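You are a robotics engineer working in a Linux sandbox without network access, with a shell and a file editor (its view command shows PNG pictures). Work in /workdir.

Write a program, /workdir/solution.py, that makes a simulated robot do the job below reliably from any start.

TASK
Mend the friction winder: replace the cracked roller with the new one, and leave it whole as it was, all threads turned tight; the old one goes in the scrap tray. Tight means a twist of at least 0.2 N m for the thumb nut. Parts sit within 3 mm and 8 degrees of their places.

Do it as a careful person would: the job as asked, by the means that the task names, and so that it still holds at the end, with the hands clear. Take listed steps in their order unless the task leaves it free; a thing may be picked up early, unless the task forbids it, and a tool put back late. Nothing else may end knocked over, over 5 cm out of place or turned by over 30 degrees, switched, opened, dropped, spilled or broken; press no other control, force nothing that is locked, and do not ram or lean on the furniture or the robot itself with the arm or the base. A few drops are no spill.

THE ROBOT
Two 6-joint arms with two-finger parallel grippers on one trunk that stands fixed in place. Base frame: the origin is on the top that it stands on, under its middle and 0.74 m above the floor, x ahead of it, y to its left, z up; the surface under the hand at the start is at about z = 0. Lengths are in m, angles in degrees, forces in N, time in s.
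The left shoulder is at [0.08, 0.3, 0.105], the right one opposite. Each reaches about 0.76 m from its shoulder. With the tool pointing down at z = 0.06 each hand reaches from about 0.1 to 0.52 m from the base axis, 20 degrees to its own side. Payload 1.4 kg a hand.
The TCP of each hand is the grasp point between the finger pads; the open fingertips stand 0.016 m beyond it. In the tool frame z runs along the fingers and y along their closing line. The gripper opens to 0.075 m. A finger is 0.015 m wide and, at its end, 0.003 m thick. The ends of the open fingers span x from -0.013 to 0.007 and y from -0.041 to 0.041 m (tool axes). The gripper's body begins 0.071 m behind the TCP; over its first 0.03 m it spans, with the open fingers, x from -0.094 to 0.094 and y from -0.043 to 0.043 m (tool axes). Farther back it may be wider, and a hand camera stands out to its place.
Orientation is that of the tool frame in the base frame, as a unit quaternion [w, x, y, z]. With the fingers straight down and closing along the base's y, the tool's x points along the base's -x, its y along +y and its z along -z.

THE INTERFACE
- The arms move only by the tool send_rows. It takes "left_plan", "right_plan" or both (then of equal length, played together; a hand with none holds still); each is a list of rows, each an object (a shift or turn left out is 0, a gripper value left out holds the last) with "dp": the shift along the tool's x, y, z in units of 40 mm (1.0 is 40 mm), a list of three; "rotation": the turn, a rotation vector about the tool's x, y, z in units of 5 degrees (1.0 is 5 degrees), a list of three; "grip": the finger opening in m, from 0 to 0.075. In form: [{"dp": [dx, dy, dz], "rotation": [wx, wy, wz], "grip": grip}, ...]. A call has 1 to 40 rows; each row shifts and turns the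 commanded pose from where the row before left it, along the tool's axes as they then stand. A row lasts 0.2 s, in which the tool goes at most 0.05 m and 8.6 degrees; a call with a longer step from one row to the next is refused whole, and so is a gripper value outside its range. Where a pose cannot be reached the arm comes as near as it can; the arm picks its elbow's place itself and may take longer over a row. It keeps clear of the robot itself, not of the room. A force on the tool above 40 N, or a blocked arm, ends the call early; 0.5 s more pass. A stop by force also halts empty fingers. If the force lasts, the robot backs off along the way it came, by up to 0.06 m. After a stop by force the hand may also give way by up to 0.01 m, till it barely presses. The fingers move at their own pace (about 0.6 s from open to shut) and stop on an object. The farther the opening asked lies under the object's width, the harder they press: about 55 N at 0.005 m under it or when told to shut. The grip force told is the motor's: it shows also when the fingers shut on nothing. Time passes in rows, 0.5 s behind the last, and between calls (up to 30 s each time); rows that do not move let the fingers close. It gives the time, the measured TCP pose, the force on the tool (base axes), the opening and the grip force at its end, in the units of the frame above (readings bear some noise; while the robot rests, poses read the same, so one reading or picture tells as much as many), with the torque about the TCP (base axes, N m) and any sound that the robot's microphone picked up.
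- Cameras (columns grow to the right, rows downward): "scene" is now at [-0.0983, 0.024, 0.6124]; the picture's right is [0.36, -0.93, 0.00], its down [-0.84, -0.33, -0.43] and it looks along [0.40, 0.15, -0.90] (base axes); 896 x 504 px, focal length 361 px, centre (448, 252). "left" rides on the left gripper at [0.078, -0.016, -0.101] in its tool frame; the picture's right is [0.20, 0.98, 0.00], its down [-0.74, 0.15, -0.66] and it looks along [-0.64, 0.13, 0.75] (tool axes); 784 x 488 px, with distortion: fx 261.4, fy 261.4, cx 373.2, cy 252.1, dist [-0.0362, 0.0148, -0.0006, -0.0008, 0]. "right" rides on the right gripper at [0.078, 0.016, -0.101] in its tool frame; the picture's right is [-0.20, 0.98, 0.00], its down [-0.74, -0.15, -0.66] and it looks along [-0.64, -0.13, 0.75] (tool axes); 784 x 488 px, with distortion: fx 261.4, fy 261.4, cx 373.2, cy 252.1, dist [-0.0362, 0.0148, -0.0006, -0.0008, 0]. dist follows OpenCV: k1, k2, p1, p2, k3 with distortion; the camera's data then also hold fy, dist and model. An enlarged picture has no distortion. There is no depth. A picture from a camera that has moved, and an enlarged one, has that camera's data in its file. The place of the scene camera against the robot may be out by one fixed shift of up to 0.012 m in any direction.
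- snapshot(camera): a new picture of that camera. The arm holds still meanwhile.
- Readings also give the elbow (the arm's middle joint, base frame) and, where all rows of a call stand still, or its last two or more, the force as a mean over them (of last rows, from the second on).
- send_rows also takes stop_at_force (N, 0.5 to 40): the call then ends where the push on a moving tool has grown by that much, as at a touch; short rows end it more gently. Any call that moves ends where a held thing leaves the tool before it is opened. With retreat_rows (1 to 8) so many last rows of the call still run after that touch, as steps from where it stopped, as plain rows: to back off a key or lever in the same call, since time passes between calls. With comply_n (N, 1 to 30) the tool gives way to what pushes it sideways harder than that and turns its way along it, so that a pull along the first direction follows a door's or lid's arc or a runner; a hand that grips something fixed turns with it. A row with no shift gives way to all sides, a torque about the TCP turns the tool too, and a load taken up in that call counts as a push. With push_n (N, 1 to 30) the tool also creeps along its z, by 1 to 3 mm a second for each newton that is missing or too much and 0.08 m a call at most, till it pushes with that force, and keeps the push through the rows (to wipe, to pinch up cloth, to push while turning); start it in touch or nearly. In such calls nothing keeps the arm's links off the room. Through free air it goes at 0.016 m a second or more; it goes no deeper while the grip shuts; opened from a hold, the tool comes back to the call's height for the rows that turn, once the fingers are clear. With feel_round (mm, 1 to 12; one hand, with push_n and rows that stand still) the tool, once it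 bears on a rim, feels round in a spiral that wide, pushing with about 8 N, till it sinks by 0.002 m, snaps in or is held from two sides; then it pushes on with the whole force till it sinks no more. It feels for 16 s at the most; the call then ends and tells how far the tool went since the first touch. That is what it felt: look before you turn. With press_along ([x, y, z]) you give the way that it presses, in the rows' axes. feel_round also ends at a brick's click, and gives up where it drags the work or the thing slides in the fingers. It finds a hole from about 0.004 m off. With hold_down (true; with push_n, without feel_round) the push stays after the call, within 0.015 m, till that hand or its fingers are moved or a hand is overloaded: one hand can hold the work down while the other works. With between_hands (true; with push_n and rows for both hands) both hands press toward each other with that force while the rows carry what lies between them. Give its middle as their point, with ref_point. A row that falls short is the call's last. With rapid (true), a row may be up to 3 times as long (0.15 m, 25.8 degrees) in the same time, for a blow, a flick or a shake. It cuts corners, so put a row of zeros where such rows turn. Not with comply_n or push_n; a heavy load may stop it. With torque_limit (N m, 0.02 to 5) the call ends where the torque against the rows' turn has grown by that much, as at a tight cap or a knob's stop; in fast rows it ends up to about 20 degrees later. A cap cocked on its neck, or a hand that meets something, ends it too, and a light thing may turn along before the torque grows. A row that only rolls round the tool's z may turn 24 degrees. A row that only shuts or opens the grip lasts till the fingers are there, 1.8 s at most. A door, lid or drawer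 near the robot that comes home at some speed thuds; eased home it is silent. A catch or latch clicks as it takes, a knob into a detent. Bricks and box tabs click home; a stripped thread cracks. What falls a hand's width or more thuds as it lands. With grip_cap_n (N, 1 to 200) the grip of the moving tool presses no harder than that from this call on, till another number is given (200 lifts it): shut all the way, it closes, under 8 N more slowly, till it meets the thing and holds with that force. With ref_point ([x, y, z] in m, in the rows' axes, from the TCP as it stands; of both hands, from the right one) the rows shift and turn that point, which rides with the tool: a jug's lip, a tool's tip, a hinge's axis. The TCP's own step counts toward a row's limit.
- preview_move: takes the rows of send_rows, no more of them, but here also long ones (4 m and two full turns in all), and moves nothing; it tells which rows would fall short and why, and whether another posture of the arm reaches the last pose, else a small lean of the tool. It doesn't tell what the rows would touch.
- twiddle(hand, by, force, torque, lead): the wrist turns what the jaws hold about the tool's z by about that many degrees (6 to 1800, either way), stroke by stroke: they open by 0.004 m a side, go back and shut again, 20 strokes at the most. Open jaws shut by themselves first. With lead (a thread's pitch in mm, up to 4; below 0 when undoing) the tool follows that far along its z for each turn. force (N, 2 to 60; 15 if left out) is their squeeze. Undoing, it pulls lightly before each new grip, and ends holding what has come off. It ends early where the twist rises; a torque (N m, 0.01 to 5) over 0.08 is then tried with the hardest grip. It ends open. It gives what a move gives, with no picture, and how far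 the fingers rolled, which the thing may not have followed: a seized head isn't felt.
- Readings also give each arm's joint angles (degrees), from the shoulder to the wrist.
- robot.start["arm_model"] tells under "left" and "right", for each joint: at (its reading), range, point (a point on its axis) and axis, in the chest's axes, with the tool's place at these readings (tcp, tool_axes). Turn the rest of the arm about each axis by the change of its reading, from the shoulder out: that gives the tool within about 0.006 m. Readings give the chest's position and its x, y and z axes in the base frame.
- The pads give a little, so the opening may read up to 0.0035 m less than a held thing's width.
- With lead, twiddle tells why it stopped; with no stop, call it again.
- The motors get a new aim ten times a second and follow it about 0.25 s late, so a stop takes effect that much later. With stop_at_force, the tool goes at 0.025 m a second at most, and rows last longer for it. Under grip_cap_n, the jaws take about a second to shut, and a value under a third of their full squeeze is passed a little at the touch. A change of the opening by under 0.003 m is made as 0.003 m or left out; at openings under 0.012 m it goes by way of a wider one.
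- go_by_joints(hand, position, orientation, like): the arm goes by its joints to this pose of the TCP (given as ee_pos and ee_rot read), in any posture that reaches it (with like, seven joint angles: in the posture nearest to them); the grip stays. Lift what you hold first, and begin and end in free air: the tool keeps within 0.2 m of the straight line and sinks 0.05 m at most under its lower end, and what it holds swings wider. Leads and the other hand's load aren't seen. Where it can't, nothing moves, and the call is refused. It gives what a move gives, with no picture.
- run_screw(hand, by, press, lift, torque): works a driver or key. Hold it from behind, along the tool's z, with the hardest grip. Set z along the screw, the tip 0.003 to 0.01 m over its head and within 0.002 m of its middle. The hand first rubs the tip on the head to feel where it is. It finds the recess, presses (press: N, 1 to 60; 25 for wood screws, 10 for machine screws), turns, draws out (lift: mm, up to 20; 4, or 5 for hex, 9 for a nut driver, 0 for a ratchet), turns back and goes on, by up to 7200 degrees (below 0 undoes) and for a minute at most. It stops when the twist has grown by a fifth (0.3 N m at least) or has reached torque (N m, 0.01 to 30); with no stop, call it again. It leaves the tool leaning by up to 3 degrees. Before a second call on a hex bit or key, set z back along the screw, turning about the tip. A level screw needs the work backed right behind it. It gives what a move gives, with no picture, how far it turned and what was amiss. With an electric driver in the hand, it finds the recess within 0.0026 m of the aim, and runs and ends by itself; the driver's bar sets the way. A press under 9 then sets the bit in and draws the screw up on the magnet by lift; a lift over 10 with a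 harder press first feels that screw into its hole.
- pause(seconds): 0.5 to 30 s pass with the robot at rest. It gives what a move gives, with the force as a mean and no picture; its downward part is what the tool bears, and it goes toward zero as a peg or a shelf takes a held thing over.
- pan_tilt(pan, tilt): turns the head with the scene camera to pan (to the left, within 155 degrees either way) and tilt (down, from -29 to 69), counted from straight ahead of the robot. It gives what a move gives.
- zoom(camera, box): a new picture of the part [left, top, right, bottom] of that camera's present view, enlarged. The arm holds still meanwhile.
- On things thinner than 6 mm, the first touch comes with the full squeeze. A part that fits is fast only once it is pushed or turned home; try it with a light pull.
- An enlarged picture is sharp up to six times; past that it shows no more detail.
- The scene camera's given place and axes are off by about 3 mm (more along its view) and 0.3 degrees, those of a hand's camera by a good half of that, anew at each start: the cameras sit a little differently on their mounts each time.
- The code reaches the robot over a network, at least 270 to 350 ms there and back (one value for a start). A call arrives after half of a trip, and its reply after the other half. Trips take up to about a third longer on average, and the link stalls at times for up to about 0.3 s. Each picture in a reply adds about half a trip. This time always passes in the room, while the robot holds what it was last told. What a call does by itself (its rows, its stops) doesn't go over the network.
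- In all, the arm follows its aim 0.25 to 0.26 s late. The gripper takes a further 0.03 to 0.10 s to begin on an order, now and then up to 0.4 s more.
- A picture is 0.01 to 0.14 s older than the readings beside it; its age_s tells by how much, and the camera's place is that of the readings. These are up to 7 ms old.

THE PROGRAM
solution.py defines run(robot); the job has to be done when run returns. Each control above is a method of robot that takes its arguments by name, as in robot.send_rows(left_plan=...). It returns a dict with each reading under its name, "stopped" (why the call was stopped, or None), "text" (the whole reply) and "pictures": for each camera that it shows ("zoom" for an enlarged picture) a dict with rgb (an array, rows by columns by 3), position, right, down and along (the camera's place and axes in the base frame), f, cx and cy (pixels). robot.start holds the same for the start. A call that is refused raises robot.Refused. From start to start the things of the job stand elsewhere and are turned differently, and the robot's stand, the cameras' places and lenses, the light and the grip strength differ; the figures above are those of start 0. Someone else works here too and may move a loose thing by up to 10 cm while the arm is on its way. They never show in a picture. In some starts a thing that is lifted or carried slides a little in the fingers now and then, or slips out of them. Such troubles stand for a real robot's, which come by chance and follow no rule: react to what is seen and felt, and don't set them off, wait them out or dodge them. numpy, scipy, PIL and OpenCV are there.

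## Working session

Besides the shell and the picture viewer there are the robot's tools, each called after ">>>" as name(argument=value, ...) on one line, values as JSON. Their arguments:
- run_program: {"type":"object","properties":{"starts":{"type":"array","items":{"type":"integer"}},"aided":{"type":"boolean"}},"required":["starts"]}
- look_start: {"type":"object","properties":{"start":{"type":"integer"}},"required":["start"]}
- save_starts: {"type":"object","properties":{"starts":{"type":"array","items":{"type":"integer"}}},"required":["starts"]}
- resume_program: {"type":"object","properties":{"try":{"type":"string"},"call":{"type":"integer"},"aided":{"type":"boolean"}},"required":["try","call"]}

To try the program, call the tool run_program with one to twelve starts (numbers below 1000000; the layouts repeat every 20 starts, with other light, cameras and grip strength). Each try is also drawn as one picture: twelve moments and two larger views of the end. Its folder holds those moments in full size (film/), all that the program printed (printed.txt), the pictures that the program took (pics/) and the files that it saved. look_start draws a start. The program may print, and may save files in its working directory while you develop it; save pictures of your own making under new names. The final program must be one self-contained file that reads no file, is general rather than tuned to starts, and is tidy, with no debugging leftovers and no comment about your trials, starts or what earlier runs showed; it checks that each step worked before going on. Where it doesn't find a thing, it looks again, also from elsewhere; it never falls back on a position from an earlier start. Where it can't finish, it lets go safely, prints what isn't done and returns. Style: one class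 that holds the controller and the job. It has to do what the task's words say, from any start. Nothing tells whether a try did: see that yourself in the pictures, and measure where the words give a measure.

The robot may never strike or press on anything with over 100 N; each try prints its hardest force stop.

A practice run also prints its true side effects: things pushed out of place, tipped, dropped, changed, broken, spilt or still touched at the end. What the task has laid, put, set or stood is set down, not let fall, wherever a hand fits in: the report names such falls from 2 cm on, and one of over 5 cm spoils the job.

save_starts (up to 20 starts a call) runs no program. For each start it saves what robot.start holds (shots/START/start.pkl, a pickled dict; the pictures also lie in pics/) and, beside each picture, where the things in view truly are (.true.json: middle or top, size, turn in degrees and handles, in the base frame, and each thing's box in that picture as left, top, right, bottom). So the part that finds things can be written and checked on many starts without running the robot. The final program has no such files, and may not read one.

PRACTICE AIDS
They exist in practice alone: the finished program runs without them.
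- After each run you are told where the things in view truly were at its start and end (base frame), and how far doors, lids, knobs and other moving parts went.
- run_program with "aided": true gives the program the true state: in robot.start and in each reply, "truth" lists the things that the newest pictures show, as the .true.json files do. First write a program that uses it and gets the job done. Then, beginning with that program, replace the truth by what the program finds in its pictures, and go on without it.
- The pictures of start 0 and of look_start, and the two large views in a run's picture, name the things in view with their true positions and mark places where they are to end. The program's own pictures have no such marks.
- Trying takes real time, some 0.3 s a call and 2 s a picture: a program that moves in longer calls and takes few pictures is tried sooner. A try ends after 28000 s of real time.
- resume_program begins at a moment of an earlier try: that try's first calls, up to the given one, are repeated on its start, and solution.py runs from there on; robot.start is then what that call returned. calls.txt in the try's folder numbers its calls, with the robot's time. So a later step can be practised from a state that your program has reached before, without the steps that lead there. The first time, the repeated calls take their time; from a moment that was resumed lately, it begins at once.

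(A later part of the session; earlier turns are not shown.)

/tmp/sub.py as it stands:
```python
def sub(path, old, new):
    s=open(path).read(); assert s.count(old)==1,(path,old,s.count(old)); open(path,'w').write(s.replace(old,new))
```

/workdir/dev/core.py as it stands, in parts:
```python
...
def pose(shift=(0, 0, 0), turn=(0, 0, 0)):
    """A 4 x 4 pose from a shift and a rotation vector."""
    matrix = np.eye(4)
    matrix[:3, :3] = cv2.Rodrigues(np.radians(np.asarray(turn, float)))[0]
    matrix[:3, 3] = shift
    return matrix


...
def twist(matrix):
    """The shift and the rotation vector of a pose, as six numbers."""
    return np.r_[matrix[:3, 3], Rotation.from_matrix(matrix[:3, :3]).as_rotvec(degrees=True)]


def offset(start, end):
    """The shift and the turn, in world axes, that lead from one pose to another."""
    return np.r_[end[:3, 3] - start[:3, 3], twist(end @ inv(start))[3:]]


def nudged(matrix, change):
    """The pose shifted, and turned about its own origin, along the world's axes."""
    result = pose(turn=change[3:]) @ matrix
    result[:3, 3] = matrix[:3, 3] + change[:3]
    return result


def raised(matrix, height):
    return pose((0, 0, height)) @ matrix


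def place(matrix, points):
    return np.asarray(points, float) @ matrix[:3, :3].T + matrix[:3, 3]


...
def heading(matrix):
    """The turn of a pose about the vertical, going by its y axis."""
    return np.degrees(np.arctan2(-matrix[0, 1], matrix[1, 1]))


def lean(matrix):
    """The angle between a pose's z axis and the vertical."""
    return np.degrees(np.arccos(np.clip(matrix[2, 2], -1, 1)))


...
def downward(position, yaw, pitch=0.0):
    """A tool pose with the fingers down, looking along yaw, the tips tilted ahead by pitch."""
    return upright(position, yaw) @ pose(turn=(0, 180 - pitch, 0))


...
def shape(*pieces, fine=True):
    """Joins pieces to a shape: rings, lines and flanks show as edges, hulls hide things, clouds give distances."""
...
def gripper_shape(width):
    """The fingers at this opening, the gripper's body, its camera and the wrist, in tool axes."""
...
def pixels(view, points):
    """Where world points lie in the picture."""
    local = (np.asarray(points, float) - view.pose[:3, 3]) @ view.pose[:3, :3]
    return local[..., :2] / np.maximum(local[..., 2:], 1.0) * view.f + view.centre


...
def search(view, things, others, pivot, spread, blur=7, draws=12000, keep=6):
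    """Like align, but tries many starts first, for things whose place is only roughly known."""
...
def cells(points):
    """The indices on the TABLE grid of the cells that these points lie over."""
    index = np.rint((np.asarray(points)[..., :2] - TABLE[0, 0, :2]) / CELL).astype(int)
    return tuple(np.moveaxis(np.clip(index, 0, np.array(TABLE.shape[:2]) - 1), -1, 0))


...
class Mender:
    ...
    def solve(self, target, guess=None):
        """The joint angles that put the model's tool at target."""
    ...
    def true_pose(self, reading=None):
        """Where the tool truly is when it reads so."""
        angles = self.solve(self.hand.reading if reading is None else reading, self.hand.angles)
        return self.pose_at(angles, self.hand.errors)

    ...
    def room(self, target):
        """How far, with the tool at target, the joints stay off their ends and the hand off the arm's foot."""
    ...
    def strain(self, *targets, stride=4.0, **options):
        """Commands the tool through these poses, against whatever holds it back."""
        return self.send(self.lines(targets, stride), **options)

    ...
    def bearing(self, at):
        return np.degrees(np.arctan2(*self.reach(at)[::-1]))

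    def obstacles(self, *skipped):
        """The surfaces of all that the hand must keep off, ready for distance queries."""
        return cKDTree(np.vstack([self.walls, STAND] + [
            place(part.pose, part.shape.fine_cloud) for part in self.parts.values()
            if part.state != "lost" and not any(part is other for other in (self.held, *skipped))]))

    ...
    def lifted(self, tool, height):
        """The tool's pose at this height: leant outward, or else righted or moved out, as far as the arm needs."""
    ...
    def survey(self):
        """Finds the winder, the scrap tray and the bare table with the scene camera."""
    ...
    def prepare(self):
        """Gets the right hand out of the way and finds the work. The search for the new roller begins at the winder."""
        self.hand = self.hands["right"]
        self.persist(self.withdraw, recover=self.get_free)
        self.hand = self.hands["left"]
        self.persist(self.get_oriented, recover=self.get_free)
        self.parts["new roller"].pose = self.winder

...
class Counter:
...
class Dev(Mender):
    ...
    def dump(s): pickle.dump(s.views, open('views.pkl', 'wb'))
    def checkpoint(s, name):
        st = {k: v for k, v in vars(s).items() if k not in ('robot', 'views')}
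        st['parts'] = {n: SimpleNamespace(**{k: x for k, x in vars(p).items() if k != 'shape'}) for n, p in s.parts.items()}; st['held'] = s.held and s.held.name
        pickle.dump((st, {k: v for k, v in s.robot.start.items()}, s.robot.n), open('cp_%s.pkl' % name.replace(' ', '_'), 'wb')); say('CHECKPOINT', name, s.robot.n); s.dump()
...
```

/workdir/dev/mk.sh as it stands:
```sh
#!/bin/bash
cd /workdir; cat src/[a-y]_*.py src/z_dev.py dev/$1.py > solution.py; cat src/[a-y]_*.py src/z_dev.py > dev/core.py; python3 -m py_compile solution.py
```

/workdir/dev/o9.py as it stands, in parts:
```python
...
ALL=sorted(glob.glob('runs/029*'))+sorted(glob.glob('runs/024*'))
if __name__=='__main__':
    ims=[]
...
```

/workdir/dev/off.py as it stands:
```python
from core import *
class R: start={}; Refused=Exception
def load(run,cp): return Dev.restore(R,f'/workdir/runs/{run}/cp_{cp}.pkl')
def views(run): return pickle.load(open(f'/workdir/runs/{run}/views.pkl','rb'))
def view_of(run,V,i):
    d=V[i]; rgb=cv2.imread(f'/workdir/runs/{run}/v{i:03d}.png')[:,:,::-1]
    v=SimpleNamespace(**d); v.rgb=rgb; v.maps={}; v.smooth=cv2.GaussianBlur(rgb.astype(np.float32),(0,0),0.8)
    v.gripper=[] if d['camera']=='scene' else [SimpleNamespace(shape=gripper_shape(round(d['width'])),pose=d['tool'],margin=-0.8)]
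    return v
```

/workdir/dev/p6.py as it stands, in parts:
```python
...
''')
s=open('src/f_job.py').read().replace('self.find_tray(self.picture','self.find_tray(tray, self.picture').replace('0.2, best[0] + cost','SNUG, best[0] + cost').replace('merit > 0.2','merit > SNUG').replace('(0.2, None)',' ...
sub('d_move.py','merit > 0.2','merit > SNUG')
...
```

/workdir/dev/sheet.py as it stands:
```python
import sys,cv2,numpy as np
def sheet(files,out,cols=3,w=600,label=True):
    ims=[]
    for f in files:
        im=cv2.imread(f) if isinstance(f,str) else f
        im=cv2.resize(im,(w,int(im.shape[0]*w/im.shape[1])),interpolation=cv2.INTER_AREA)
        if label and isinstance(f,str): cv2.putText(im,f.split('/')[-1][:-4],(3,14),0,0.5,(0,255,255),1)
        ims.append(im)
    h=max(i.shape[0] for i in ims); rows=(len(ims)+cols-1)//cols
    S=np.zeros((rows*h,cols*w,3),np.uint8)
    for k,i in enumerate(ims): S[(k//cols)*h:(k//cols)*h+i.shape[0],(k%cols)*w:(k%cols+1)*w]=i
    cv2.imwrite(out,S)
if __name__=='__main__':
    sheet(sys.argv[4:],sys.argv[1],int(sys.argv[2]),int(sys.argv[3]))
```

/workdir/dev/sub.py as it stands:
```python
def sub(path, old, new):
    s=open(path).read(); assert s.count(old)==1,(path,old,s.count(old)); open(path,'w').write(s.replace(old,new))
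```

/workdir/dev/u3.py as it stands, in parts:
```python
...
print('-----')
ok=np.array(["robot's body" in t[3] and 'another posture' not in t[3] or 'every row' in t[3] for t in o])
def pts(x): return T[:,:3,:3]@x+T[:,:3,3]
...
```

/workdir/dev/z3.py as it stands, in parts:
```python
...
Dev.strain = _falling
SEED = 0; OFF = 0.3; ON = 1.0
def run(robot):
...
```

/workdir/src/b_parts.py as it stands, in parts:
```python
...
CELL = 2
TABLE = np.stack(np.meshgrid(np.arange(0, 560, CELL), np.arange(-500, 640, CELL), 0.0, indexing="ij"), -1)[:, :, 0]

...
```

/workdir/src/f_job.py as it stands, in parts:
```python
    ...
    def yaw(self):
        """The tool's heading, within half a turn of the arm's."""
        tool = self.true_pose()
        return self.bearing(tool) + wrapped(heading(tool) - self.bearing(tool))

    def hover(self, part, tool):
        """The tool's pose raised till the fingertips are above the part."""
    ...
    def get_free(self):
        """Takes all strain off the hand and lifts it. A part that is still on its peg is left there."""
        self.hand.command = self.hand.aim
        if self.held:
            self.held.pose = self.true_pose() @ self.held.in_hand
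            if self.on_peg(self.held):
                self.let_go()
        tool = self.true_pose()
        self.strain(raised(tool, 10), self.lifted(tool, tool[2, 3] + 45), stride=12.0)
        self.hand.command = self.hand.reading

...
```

```bash
cd /workdir; python3 dev/ev.py 039 | cut -c1-700; sed -n '/INJECT cone-end/,$p' runs/039_start3/log.txt | cut -c1-200 | head -50
```

```text
===== runs/039_start1
FAILED off cone :: 35:INJECT cone [ 44. -61. 138.]; id v16 m0.34 s0.40 [-178 -374 45] l103/104 e537; id v21 m0.37 s0.29 [-48 236 24] l104/104 e476; id v28 m0.32 s0.29 [-189 -398 29] l103/104 e559; id v33 m0.43 s0.50 [-84 219 40] l89/104 e491; 90:!the cone wasn't found; id v40 m0.34 s0.34 [-184 -385 34] l100/104 e548; id v45 m0.54 s0.36 [-48 204 22] l103/104 e454; id v52 m0.31 s0.36 [-182 -380 40] l101/104 e544; id v57 m0.47 s0.28 [-49 204 19] l102/104 e455; 139:!the cone wasn't found; id v64 m0.33 s0.32 [-183 -385 35] l101/104 e547; id v69 m0.38 s0.48 [-70 238 28] l118/104 e494; id v76 m0.33 s0.38 [-180 -375 44] l102/104 e539; id v81 m0.54 s0.58 [-79 211 49] l113/104 e483; 188:!the cone wasn
===== runs/039_start3
ok off cone :: id v15 m1.31 s0.92 [-69 -85 30] l117/116 e1 1 downs
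FAILED off cone-end nut :: down; down; 391:INJECT cone-end nut [ -10. -112.   89.]; id v76 m1.30 s0.82 [ -59 -139 9] l180/180 e2; loc-v78 0.00; 418:!the cone-end nut isn't where it was; id v84 m1.28 s0.81 [ -59 -139 9] l180/180 e1; down; 461:!the left hand was held up: out of reach; 465:!the left hand was held up: out of reach; 469:!the left hand was held up: out of reach; 473:!the left hand was held up: out of reach; 477:!the left hand was held up: out of reach; 481:!the left hand was held up: out of reach; 485:!the left hand was held up: out of reach; 489:!the left hand was held up: out of reach; 493:!the left hand was held up: out of reach; 497:!the left hand was held up: out of reach
INJECT cone-end nut [ -10. -112.   89.]
      . 339 t697 n3 [ -22.8 -119.1   91. ] y1.3 l0.5 lag [-2.8  0.5 -1.3  0.5 -0.1 -0.6] Fz -1 Tz 0.06 w36.2 
      . 340 t699 n3 [ -22.7 -119.1   91. ] y1.4 l0.5 lag [-2.9  0.5 -1.3  0.5 -0.1 -0.8] Fz -1 Tz 0.01 w36.2 
      . 341 t700 n3 [ -20.8 -119.3  113.9] y1.4 l0.4 lag [-1.8  0.2  2.1 -0.   0.   0. ] Fz -4 Tz 0.01 w36.2 
      . 342 t702 n2 [ -20.6 -119.8  116.1] y1.3 l0.5 lag [-2.   0.7 -0.1  0.1  0.1  0.1] Fz -0 Tz 0.00 w0.0 
MISHAP the cone-end nut has left the fingers
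recover
      . 343 t704 n5 [ -24.5 -120.9  159.9] y0.1 l5.5 lag [ 3.7  0.9  1.2 -0.4  0.8  1. ] Fz -1 Tz -0.04 w0.0 
      . 344 t707 n14 [  0.8  57.5 170.6] y-24.5 l5.5 lag [-1.   2.4 -0.5  0.5  0.3  0.2] Fz 0 Tz 0.02 w0.0 
      . 345 t709 n2 [  0.5  58.7 170.8] y-24.3 l5.5 lag [ 0.4 -1.1 -0.2  0.1 -0.1 -0.2] Fz 0 Tz 0.04 w50.2 
 take_bearings True a v71 0.92 n1398 [ 0.   0.2 -0.5 -0.   0.1 -0.1] 
park cone-end nut
 seek cone-end nut
      . 347 t713 n11 [-50.3 -65.  191.1] y-64.0 l9.7 lag [ 3.1 -1.4 -1.2 -0.  -0.7 -0.5] Fz -1 Tz 0.04 w50.2 
      . 348 t715 n2 [-50.3 -65.  191.1] y-64.1 l9.7 lag [ 0.   0.   0.  -0.   0.   0.1] Fz -1 Tz 0.01 w75.0 
  take_bearings True a v72 0.89 n1035 [-0.3 -0.9  0.4  0.1  0.   0.3] 
  find_tray False False v73 [0. 0.] 0
  spot cone-end nut
      . 351 t718 n8 [ -53.6 -115.4  113.1] y-70.5 l0.6 lag [-2.1 -0.3 -2.7  0.6  0.2  0.6] Fz -2 Tz 0.03 w75.0 
   take_bearings True a v74 0.86 n777 [ 0.1  1.2  1.1 -0.3 -0.1 -0.2] 
   find_tray False False v75 [0. 0.] 0
   identify cone-end nut
   -> v76 merit 1.30 score 0.82 ['1(l180) 0.82/0.82', '3(l52) 0.41/0.50', '14(l90) 0.26/0.45', '0(l0) 0.34/0.45'] est [ -59.9 -139.5    9.4] lean 179.9 err [-0.4  0.5  1.4] true tilt 180 20s
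 reach_for cone-end nut
      . 355 t746 n17 [ -51.  -135.5   43.3] y-148.2 l39.1 lag [-2.7 -0.4  2.1 -0.8  0.4 -0.2] Fz 1 Tz 0.04 w40.0 
  take_bearings False a v77 0.81 n279 [-1.4  1.  -0.4  0.1 -0.4  0.1] 
  locate cone-end nut False s v78 0.00 n0 [0. 0. 0. 0. 0. 0.] est [ -59.9 -139.5    9.4] lean 179.9 err [-0.4  0.5  1.4] true tilt 180
MISHAP the cone-end nut isn't where it was
recover
      . 358 t749 n5 [ -53.5 -136.4   87.3] y-149.4 l38.6 lag [2.4 0.9 1.  0.3 0.7 1.2] Fz 0 Tz -0.04 w40.0 
      . 359 t757 n32 [  0.2  57.5 173.1] y-24.6 l5.1 lag [-0.5  2.4 -3.1  0.2  0.   0.3] Fz -3 Tz -0.06 w40.0 
      . 360 t758 n2 [  0.2  57.4 173. ] y-24.6 l5.1 lag [ 0.   0.1  0.1  0.  -0.   0. ] Fz -1 Tz -0.07 w50.0 
 take_bearings True a v79 0.93 n1398 [ 0.6 -0.2 -1.1 -0.   0.1 -0.2] 
park cone-end nut
 seek cone-end nut
      . 362 t763 n12 [-69.3 -77.8 188.8] y-69.0 l9.5 lag [ 0.6 -2.1  1.  -0.5 -0.3 -0.8] Fz -3 Tz -0.04 w50.0 
      . 363 t764 n2 [-68.5 -78.6 188.5] y-69.2 l9.8 lag [-0.8  0.8  0.4  0.3  0.1  0.2] Fz 0 Tz 0.00 w75.0 
  take_bearings True a v80 0.87 n963 [-0.5 -0.7  0.8  0.1 -0.1  0.3] 
  find_tray False False v81 [0. 0.] 0
  spot cone-end nut
      . 366 t768 n7 [ -54.3 -119.3  113.5] y-70.2 l0.7 lag [-1.2  2.7 -3.2  0.5  0.5  0.3] Fz 2 Tz -0.01 w75.0 
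   take_bearings True a v82 0.86 n770 [-0.2  0.6  0.4 -0.1 -0.2 -0.1] 
   find_tray False False v83 [0. 0.] 0
   identify cone-end nut
   -> v84 merit 1.28 score 0.81 ['1(l180) 0.81/0.80', '3(l52) 0.32/0.47', '9(l52) 0.21/0.46', '0(l0) 0.31/0.46'] est [ -59.9 -139.5    9.3] lean 179.8 err [-0.5  0.5  1.3] true tilt 180 19s
 reach_for cone-end nut
      . 370 t793 n11 [ -61.7 -130.    43. ] y-76.8 l39.9 lag [ 0.3 -2.6  2.2  0.  -0.2  0.1] Fz 2 Tz 0.03 w40.0 
  take_bearings True a v85 0.78 n529 [-2.4  0.1  1.9  0.1 -0.3  0.2] 
  locate cone-end nut True s v86 0.73 n123 [ 0.   0.3 -1.1  0.   0.3  0. ] est [ -59.9 -139.3    8.2] lean 179.8 err [-0.4  0.7  0.2] true tilt 180
      . 373 t796 n3 [ -61.8 -132.9   24.8] y-76.7 l39.5 lag [ 0.3  0.5 -0.7 -0.3 -0.1 -0. ] Fz 1 Tz 0.03 w40.0 
```

```bash
cd /workdir; sed -n '444,470p' runs/039_start3/log.txt | cut -c1-330; python3 dev/sheet.py /tmp/s.png 2 700 runs/039_start3/v078.png runs/039_start3/film/11_*.png runs/039_start1/film/11_*.png runs/039_start1/v014.png
```

```text
      . 376 t800 n1 [ -61.3 -133.3   18. ] y-76.8 l40.4 lag [-0.3  1.  -1.7  0.5  0.3  0.1] Fz 5 Tz -0.03 w40.0 
      . 377 t801 n1 [ -61.2 -133.2   17.8] y-76.8 l40.4 lag [-0.4  0.9 -1.5  0.5  0.3  0.1] Fz 8 Tz -0.12 w40.0 
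      . 378 t802 n1 [ -61.3 -133.3   17.8] y-76.7 l40.1 lag [-0.3  0.9 -1.6  0.2  0.3  0. ] Fz 6 Tz -0.14 w39.8 
      . 379 t803 n2 [ -61.3 -133.9   17.9] y-76.6 l39.9 lag [ 0.   0.6 -0.1 -0.2 -0.2 -0.2] Fz 6 Tz 0.05 w24.4 
      . 380 t804 n2 [ -62.9 -130.1   19.9] y-76.5 l37.9 lag [ 1.9 -4.  12.6 -1.8 -0.7 -0.1] Fz -1 Tz -0.07 w24.4 
 check_grasp  a v87 0.85 n102 [-0.4 -0.2  0.3  0.1  0.2 -0.1] est [ -61.8 -135.6    9.8] lean 177.7 err [-0.4  0.4  0.8] true tilt 178
      . 382 t820 n24 [-109.1  -29.7   40.3] y165.0 l37.2 lag [ 1.3  0.6 -2.5  0.1 -0.8 -0.5] Fz 1 Tz 0.00 w24.4 
 check_grasp  a v88 0.87 n103 [-0.3  0.1  0.4 -0.   0.1  0. ] est [-101.1  -31.9   32.2] lean 102.3 err [0.4 0.4 1.2] true tilt 103
 set_down cone-end nut
      . 384 t822 n2 [-107.6  -28.5   30.7] y164.4 l37.6 lag [-0.2 -0.3  0.6 -0.1 -0.3  0.1] Fz 0 Tz 0.02 w24.4 
  lower
      . 385 t823 n2 [-107.7  -28.8   26.5] y164.5 l38.1 lag [-0.2  0.   0.2 -0.2  0.4  0.1] Fz 0 Tz -0.01 w24.4 
      . 386 t824 n2 [-107.4  -28.7   23.4] y164.5 l38.2 lag [-0.4 -0.1 -0.7 -0.1  0.4  0.1] Fz 1 Tz -0.01 w24.4 
      . 387 t826 n2 [-106.   -29.8   22.6] y164.4 l39.3 lag [-2.   1.1 -3.9  0.1  1.4  0.2] Fz 3 Tz 0.05 w24.4 
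      . 388 t827 n2 [-104.5  -30.6   22.2] y164.4 l40.1 lag [-3.4  2.  -7.5  0.4  2.3  0.3] Fz 5 Tz -0.02 w24.4 
      . 389 t828 n3 [-103.1  -30.6   22.5] y164.0 l41.0 lag [-1.4  0.  -0.3 -0.   0.9  0.5] Fz 2 Tz -0.01 w24.4 
      . 390 t830 n2 [-102.7  -30.5   22.4] y164.1 l41.0 lag [-1.8 -0.1 -0.2  0.   0.9  0.4] Fz 0 Tz -0.03 w39.2 
      . 391 t831 n4 [-101.8  -28.4   25.8] y164.0 l41.3 lag [ 0.  0.  0.  0.  0. -0.] Fz -1 Tz 0.03 w39.2 ["left hand out of reach, approached as far as the arm can: row 2 (row 2: the arm would meet the robot's body; short by 0.006 m and 0.0 degrees)"]
MISHAP the left hand was held up: out of reach
recover
      . 392 t832 n4 [-101.8  -28.5   25.7] y164.0 l41.3 lag [ 0.  0.  0.  0. -0. -0.] Fz -0 Tz -0.02 w39.2 ["left hand out of reach, approached as far as the arm can: row 1 (row 1: the arm would meet the robot's body; short by 0.01 m and 0.0 degrees)"]
      . 393 t834 n31 [-101.8  -28.4   25.8] y164.0 l41.3 lag [ 0.  0.  0.  0.  0. -0.] Fz -1 Tz -0.02 w39.2 ["left hand out of reach, approached as far as the arm can: row 1 (row 1: the arm would meet the robot's body; short by 0.027 m and 1.0 degrees)"]
MISHAP the left hand was held up: out of reach
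recover
      . 394 t835 n4 [-101.8  -28.4   25.8] y164.0 l41.3 lag [ 0.  0.  0.  0.  0. -0.] Fz -1 Tz 0.01 w39.2 ["left hand out of reach, approached as far as the arm can: row 1 (row 1: the arm would meet the robot's body; short by 0.01 m and 0.0 degrees)"]
      . 395 t836 n31 [-101.8  -28.4   25.8] y164.0 l41.3 lag [ 0.  0.  0.  0.  0. -0.] Fz -2 Tz -0.01 w39.2 ["left hand out of reach, approached as far as the arm can: row 1 (row 1: the arm would meet the robot's body; short by 0.028 m and 1.0 degrees)"]
MISHAP the left hand was held up: out of reach
```

View /tmp/s.png

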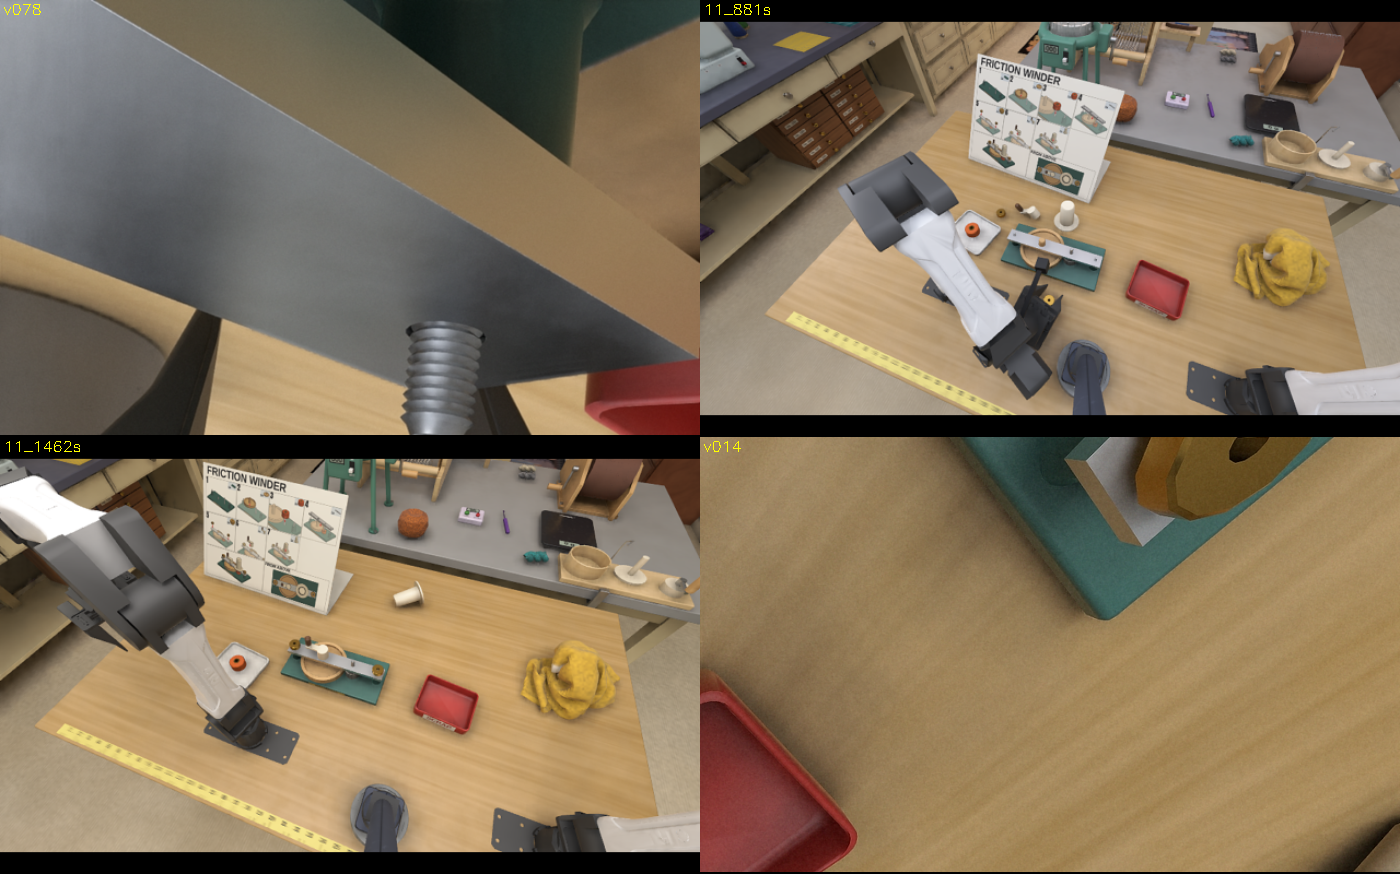

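```bash
cd /workdir; cat > dev/p2.py <<'E'
import re
def run(robot):
    m=Dev(robot); m.prepare(); m.checkpoint('cal'); out=[]; rng=np.random.default_rng(0)
    while len(out)<1500:
        at=pose(rng.uniform((30,-140,15),(260,440,130))); b=m.bearing(at)
        t=downward(at[:3,3],b+rng.uniform(-140,140),rng.uniform(-45,45)*(rng.random()<0.8))
        a=m.solve(t)
        if a is None or (a<m.hand.limits[0]+1).any() or (a>m.hand.limits[1]-1).any(): continue
        mid=downward((280,100,130),b,0)
        steps=[twist(inv(p)@q) for p,q in pairwise([m.hand.command,mid,nudged(mid,offset(mid,t)*(0,0,0,1,1,1)),t])]
        rows=[{"dp":(s[:3]/40).tolist(),"rotation":(s[3:]/5).tolist()} for s in steps]
        try: txt=robot.preview_move(left_plan=rows)['text']
        except Exception as e: txt='REF '+str(e)
        out.append((t,a,txt))
    pickle.dump(out,open('prev.pkl','wb'))
E
dev/mk.sh p2
```

```text
(no output)
```

>>> run_program(starts=[14], aided=true)

```text
start 14: the program ran to its end; ended at 570 s after 1515 calls; force stops 0; side effects: none; picture: runs/040_start14/film.png
truly, at the start (base frame, m): drive wheel middle [0.27, 0.07, 0.04], turned -90.0 degrees; new roller middle [0.276, 0.262, 0.015], turned -122.0 degrees; bridge bar middle [0.27, 0.04, 0.044], turned -90.0 degrees; thumb nut middle [0.27, 0.142, 0.056], turned -90.0 degrees; thumb nut middle [0.27, -0.062, 0.056], turned -90.0 degrees; winder crank middle [0.27, 0.084, 0.077], turned -90.0 degrees; yarn cone middle [0.27, -0.004, 0.086], turned -90.0 degrees; winder scrap top [0.287, -0.201, 0.004], turned -54.0 degrees; leaflet middle [0.53, 0.242, 0.133], turned -86.0 degrees; spares tray middle [0.276, 0.262, 0.006], turned -122.0 degrees; scrap tray middle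 [0.287, -0.201, 0.014], turned -54.0 degrees; yellow t-shirt middle [0.428, -0.486, 0.032], its own corners (two of the hem, then the upper outer ends) [[0.349, -0.49, 0.001], [0.421, -0.482, 0.001], [0.477, -0.584, 0.001], [0.373, -0.409, 0.001]], the middle of its top edge [0.512, -0.508, 0.005], 20% lying open; winder base middle [0.27, 0.04, 0.032], turned -90.0 degrees
truly, at the end (base frame, m): drive wheel middle [0.27, 0.07, 0.04], turned -90.0 degrees; new roller middle [0.276, 0.262, 0.015], turned -122.0 degrees; bridge bar middle [0.27, 0.04, 0.044], turned -90.0 degrees; thumb nut middle [0.27, 0.142, 0.056], turned -90.0 degrees; thumb nut middle [0.27, -0.062, 0.056], turned -90.0 degrees; winder crank middle [0.27, 0.084, 0.077], turned -90.0 degrees; yarn cone middle [0.27, -0.004, 0.086], turned -90.0 degrees; winder scrap top [0.287, -0.201, 0.004], turned -54.0 degrees; winder base middle [0.27, 0.04, 0.032], turned -90.0 degrees; spares tray middle [0.276, 0.262, 0.006], turned -122.0 degrees; scrap tray middle [0.287, -0.201, 0.014], turned -54.0 degrees; yellow t-shirt middle [0.428, -0.486, 0.032], its own corners (two of the hem, then the upper outer ends) [[0.349, -0.49, 0.001], [0.421, -0.482, 0.001], [0.477, -0.584, 0.001], [0.373, -0.409, 0.001]], the middle of its top edge [0.512, -0.508, 0.005], 20% lying open; leaflet middle [0.53, 0.242, 0.133], turned -86.0 degrees
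```

```bash
cd /workdir; cat > dev/prevfit.py <<'E'
import sys,re,collections; sys.path.insert(0,'dev')
from off import *
m=load('040_start14','cal'); m.hand.errors[:]=0
D=pickle.load(open('runs/040_start14/prev.pkl','rb')); S=[]; c=collections.Counter()
for t,a,txt in D:
    if 'every row' in txt: S.append((t,a,1,0)); c['ok']+=1
    elif re.search(r"short: row 3 \(row 3: the arm would meet",txt): S.append((t,a,0,1000*float(re.search(r'short by (\S+) m',txt).group(1)))); c['meet']+=1
    else: c[re.sub(r'[\d.]+ m.*','',txt)[:90]]+=1
C=gripper_shape(50).cloud
def gap(t,posts,C=C):
    p=place(t,C)
    return min(np.hypot((np.hypot(p[:,0]-x,p[:,1]-y)-r).clip(0),(p[:,2]-hi).clip(0)).min() for x,y,r,hi in posts)
ok=np.array([s[2] for s in S],bool); short=np.array([s[3] for s in S]); room=np.array([m.room(s[0]) for s in S])
feet=[(60,300,45,100),(60,-300,45,100)]
if __name__=='__main__':
    print(c.most_common(6))
    for posts in ([(10,0,50,350)],[(0,0,60,50),(-10,0,45,100),(-30,0,35,350)],[(0,0,60,50),(-10,0,50,350)],[(0,0,60,50),(-20,0,50,350)],[(0,0,60,50),(-10,0,45,100),(-30,0,45,350)]):
        mine=(room>0.5)&(np.array([gap(s[0],posts+feet) for s in S])>4)
        print(posts,'true ok',ok.sum(),'mine ok',(mine&ok).sum(),'false ok',(mine&~ok).sum())
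        if posts[-1][2]==35:
            for i in np.where(mine&~ok)[0][:40]: t=S[i][0]; print('   ',t[:3,3].round(),round(heading(t)),round(180-lean(t)),S[i][1].round(),'short',short[i],'room',room[i].round(),'gap',round(gap(t,posts)))
E
python3 dev/prevfit.py
```

```text
[('ok', 794), ('meet', 242), ('left hand would fall short: row 2, 3 (row 2: joint 6 at its end (1 is at the shoulder); sh', 174), ('left hand would fall short: row 2, 3 (row 2: joint 4 at its end (1 is at the shoulder); sh', 168), ('left hand would fall short: row 2 (row 2: joint 4 at its end (1 is at the shoulder); short', 68), ('left hand would fall short: row 1, 2, 3 (row 1: joint 6 at its end (1 is at the shoulder);', 27)]
[(10, 0, 50, 350)] true ok 794 mine ok 611 false ok 17
[(0, 0, 60, 50), (-10, 0, 45, 100), (-30, 0, 35, 350)] true ok 794 mine ok 709 false ok 17
    [216. 185.  48.] -61 29 [ 30. -33. 147.  41.  76. -27.] short 7.0 room 3.0 gap 182
    [259. 313.  71.] -18 34 [-12. -38. 145.  42.  74. -25.] short 65.0 room 2.0 gap 282
    [ 94. 161.  29.] -6 41 [107. -24. 148.  65. 130. 104.] short 18.0 room 7.0 gap 60
    [158. 413.  24.] -4 0 [-38. -16. 142.  54.  90. -42.] short 131.0 room 26.0 gap 326
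    [247. 209.  67.] -46 37 [ 17. -38. 147.  37.  73. -24.] short 7.0 room 9.0 gap 215
    [182. 336.  80.] 10 0 [-15. -22. 133.  69.  90.  -5.] short 4.0 room 1.0 gap 265
    [ 96. 435.  17.] 28 25 [-86. -38. 154.  50.  69. -55.] short 159.0 room 5.0 gap 276
    [ 169. -123.   24.] 24 33 [ 82.  46.  63.  81. 121. 109.] short 4.0 room 7.0 gap 81
    [ 51. 161.  39.] -29 0 [ 80. -22. 142.  60.  90.  51.] short 16.0 room 17.0 gap 66
    [ 35. 177.  28.] -61 0 [ 91. -22. 144.  57.  90.  31.] short 27.0 room 11.0 gap 33
    [129. 111.  55.] -91 29 [ 64. -32. 145.  40.  78. -23.] short 5.0 room 4.0 gap 78
    [186. 415.  33.] -11 27 [-54. -29. 147.  50.  65. -62.] short 184.0 room 28.0 gap 332
    [ 49. 172.  46.] -144 12 [113. -12. 137.  65.  96. -31.] short 44.0 room 15.0 gap 14
    [  66. -117.   21.] -116 8 [ 93.  55.  50.  83.  93. -23.] short 14.0 room 5.0 gap 41
    [143. 169.  16.] -163 0 [ 74. -23. 148.  55.  90. -89.] short 7.0 room 13.0 gap 62
    [174. 425. 107.] 12 21 [-52. -31. 131.  64.  77. -38.] short 89.0 room 22.0 gap 325
    [214. 440.  57.] 14 28 [-48. -28. 142.  42.  75. -31.] short 126.0 room 21.0 gap 322
[(0, 0, 60, 50), (-10, 0, 50, 350)] true ok 794 mine ok 651 false ok 17
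[(0, 0, 60, 50), (-20, 0, 50, 350)] true ok 794 mine ok 674 false ok 16
[(0, 0, 60, 50), (-10, 0, 45, 100), (-30, 0, 45, 350)] true ok 794 mine ok 697 false ok 17
```

```bash
cd /workdir; cat > dev/p3.py <<'E'
def run(robot):
    w,x,y,z=robot.start['left_ee_rot']; R=Rotation.from_quat([x,y,z,w]).as_matrix()
    print(robot.start['left_ee_pos'],robot.start['left_joint angles'],(R[:,2]).round(2))
    for d in ((0,0,45),(15,0,45),(-15,0,45),(0,15,45),(0,-15,45),(30,0,45),(0,30,45),(0,-30,45),(15,0,0),(0,15,0),(0,-15,0),(-15,0,0)):
        print(d,robot.preview_move(left_plan=[{'dp':(R.T@np.array(d)/160).tolist()}]*4)['text'][:40])
E
dev/mk.sh p3
```

```text
(no output)
```

>>> resume_program(try="039_start3", call=391, aided=true)

```text
start 3: the program ran to its end; ended at 836 s after 12 calls; force stops 0; side effects: none; picture: runs/041_start3/film.png
truly, at the start (base frame, m): drive wheel middle [0.22, 0.17, 0.04], turned -90.0 degrees; new roller middle [0.212, 0.363, 0.015], turned -103.0 degrees; bridge bar middle [0.22, 0.14, 0.044], turned -90.0 degrees; thumb nut middle [0.22, 0.242, 0.056], turned -90.0 degrees; thumb nut middle [0.22, 0.038, 0.056], turned -90.0 degrees; winder crank middle [0.22, 0.184, 0.077], turned -90.0 degrees; yarn cone middle [0.22, 0.096, 0.086], turned -90.0 degrees; winder scrap top [0.217, -0.115, 0.004], turned -98.0 degrees; yellow t-shirt middle [0.378, -0.386, 0.032], its own corners (two of the hem, then the upper outer ends) [[0.299, -0.39, 0.001], [0.371, -0.382, 0.001], [0.427, -0.484, 0.001], [0.323, -0.309, 0.001]], the middle of its top edge [0.462, -0.408, 0.005], 20% lying open; leaflet middle [0.53, 0.299, 0.133], turned -96.0 degrees; spares tray middle [0.212, 0.363, 0.006], turned -103.0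 degrees; winder base middle [0.22, 0.14, 0.032], turned -90.0 degrees; scrap tray middle [0.217, -0.115, 0.014], turned -98.0 degrees; mini skein middle [0.81, -0.3, 0.037], turned -70.0 degrees
truly, at the end (base frame, m): drive wheel middle [0.22, 0.168, 0.04], turned -89.0 degrees; new roller middle [0.212, 0.363, 0.015], turned -103.0 degrees; bridge bar middle [0.22, 0.139, 0.044], turned -89.0 degrees; thumb nut middle [0.291, 0.319, 0.008], turned 30.0 degrees; thumb nut middle [0.107, 0.109, 0.008], turned 93.0 degrees; winder crank middle [0.319, 0.252, 0.022], turned -90.0 degrees; yarn cone middle [0.334, 0.142, 0.037], turned -142.0 degrees; cracked roller middle [0.221, 0.095, 0.025], turned -89.0 degrees; winder scrap top [0.217, -0.115, 0.004], turned -98.0 degrees; winder base middle [0.22, 0.139, 0.032], turned -89.0 degrees; scrap tray middle [0.217, -0.115, 0.014], turned -98.0 degrees; spares tray middle [0.212, 0.363, 0.006], turned -103.0 degrees; yellow t-shirt middle [0.378, -0.386, 0.032], its own corners (two of the hem, then the upper outer ends) [[0.299, -0.39, 0.001], [0.371, -0.382, 0.001], [0.427, -0.484, 0.001], [0.323, -0.309, 0.001]], the middle of its top edge [0.462, -0.408, 0.005], 20% lying open; leaflet middle [0.53, 0.299, 0.133], turned -96.0 degrees
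[0.1354, 0.1166, 0.0251] [112.0, -6.7, 0.0, 152.7, 43.3, 129.0, -82.8] [ 0.63 -0.12 -0.77]
(0, 0, 45) left hand would fall short: row 1, 2, 3,
(15, 0, 45) left hand would fall short: row 1, 2, 3,
(-15, 0, 45) left hand would fall short: row 1, 2, 3,
(0, 15, 45) left hand would fall short: row 1, 2, 3,
(0, -15, 45) every row is in reach
(30, 0, 45) left hand would fall short: row 1, 2, 3,
(0, 30, 45) left hand would fall short: row 1, 2, 3,
(0, -30, 45) every row is in reach
(15, 0, 0) left hand would fall short: row 1, 2, 3,
(0, 15, 0) left hand would fall short: row 1, 2, 3,
(0, -15, 0) every row is in reach
(-15, 0, 0) every row is in reach
```

```bash
cd /workdir; python3 - <<'E'
import sys; sys.path.insert(0,'dev')
from sub import sub
sub('src/f_job.py','''        """Takes all strain off the hand and lifts it. A part that is still on its peg is left there."""''',
'''        """Takes all strain off the hand and lifts it, aslant if need be. A part still on its peg is left there."""''')
sub('src/f_job.py','''        tool = self.true_pose()
        self.strain(raised(tool, 10), self.lifted(tool, tool[2, 3] + 45), stride=12.0)
        self.hand.command = self.hand.reading
''','''        tool, obstacles, points = self.true_pose(), self.obstacles(), gripper_shape(round(self.hand.width)).cloud
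        ends = [self.lifted(pose((x, y, 0)) @ tool, tool[2, 3] + 45) for x, y in product((0, 12, -12), repeat=2)]
        self.strain(raised(tool, 10), stride=12.0)
        for end in sorted(ends, key=lambda end: -min(6, self.gap(obstacles, place(end, points)))):
            if not self.strain(end, stride=12.0):
                break
        self.hand.command = self.hand.reading
''')
sub('src/b_parts.py','np.arange(0, 560, CELL)','np.arange(0, 640, CELL)')
E
sed -i 's/^SEED = 0; OFF = 0.3/SEED = 1; OFF = 0.15/' dev/z3.py; dev/mk.sh z3; cat > /tmp/t4.py <<'E'
import sys,glob; sys.path.insert(0,'dev')
from off import *
ims=[]
for d in sorted(glob.glob('runs/034*')):
    run=d[5:]; V=views(run); m=load(run,'01')
    i=[k for k,v in enumerate(V) if v['camera']=='scene'][2]; v=view_of(run,V,i); v.index=i
    m.field=np.ones(TABLE.shape[:2],bool)
    m.robot.pan_tilt=lambda **k:None; m.read=lambda r:None; m.find_winder=lambda c:m.winder; m.picture=lambda *a:v
    Mender.survey(m)
    im=cv2.remap(v.rgb[:,:,::-1].copy(),pixels(v,TABLE).astype(np.float32),None,cv2.INTER_LINEAR); im[~m.field]//=2; im[cells(m.walls)]=(0,0,255)
    ims.append(cv2.resize(im[::-1,::-1],None,fx=.65,fy=.65))
cv2.imwrite('/tmp/s.png',np.vstack([np.hstack(ims[k:k+4]) for k in (0,4,8)]))
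E
python3 /tmp/t4.py
```

```text
(no output)
```

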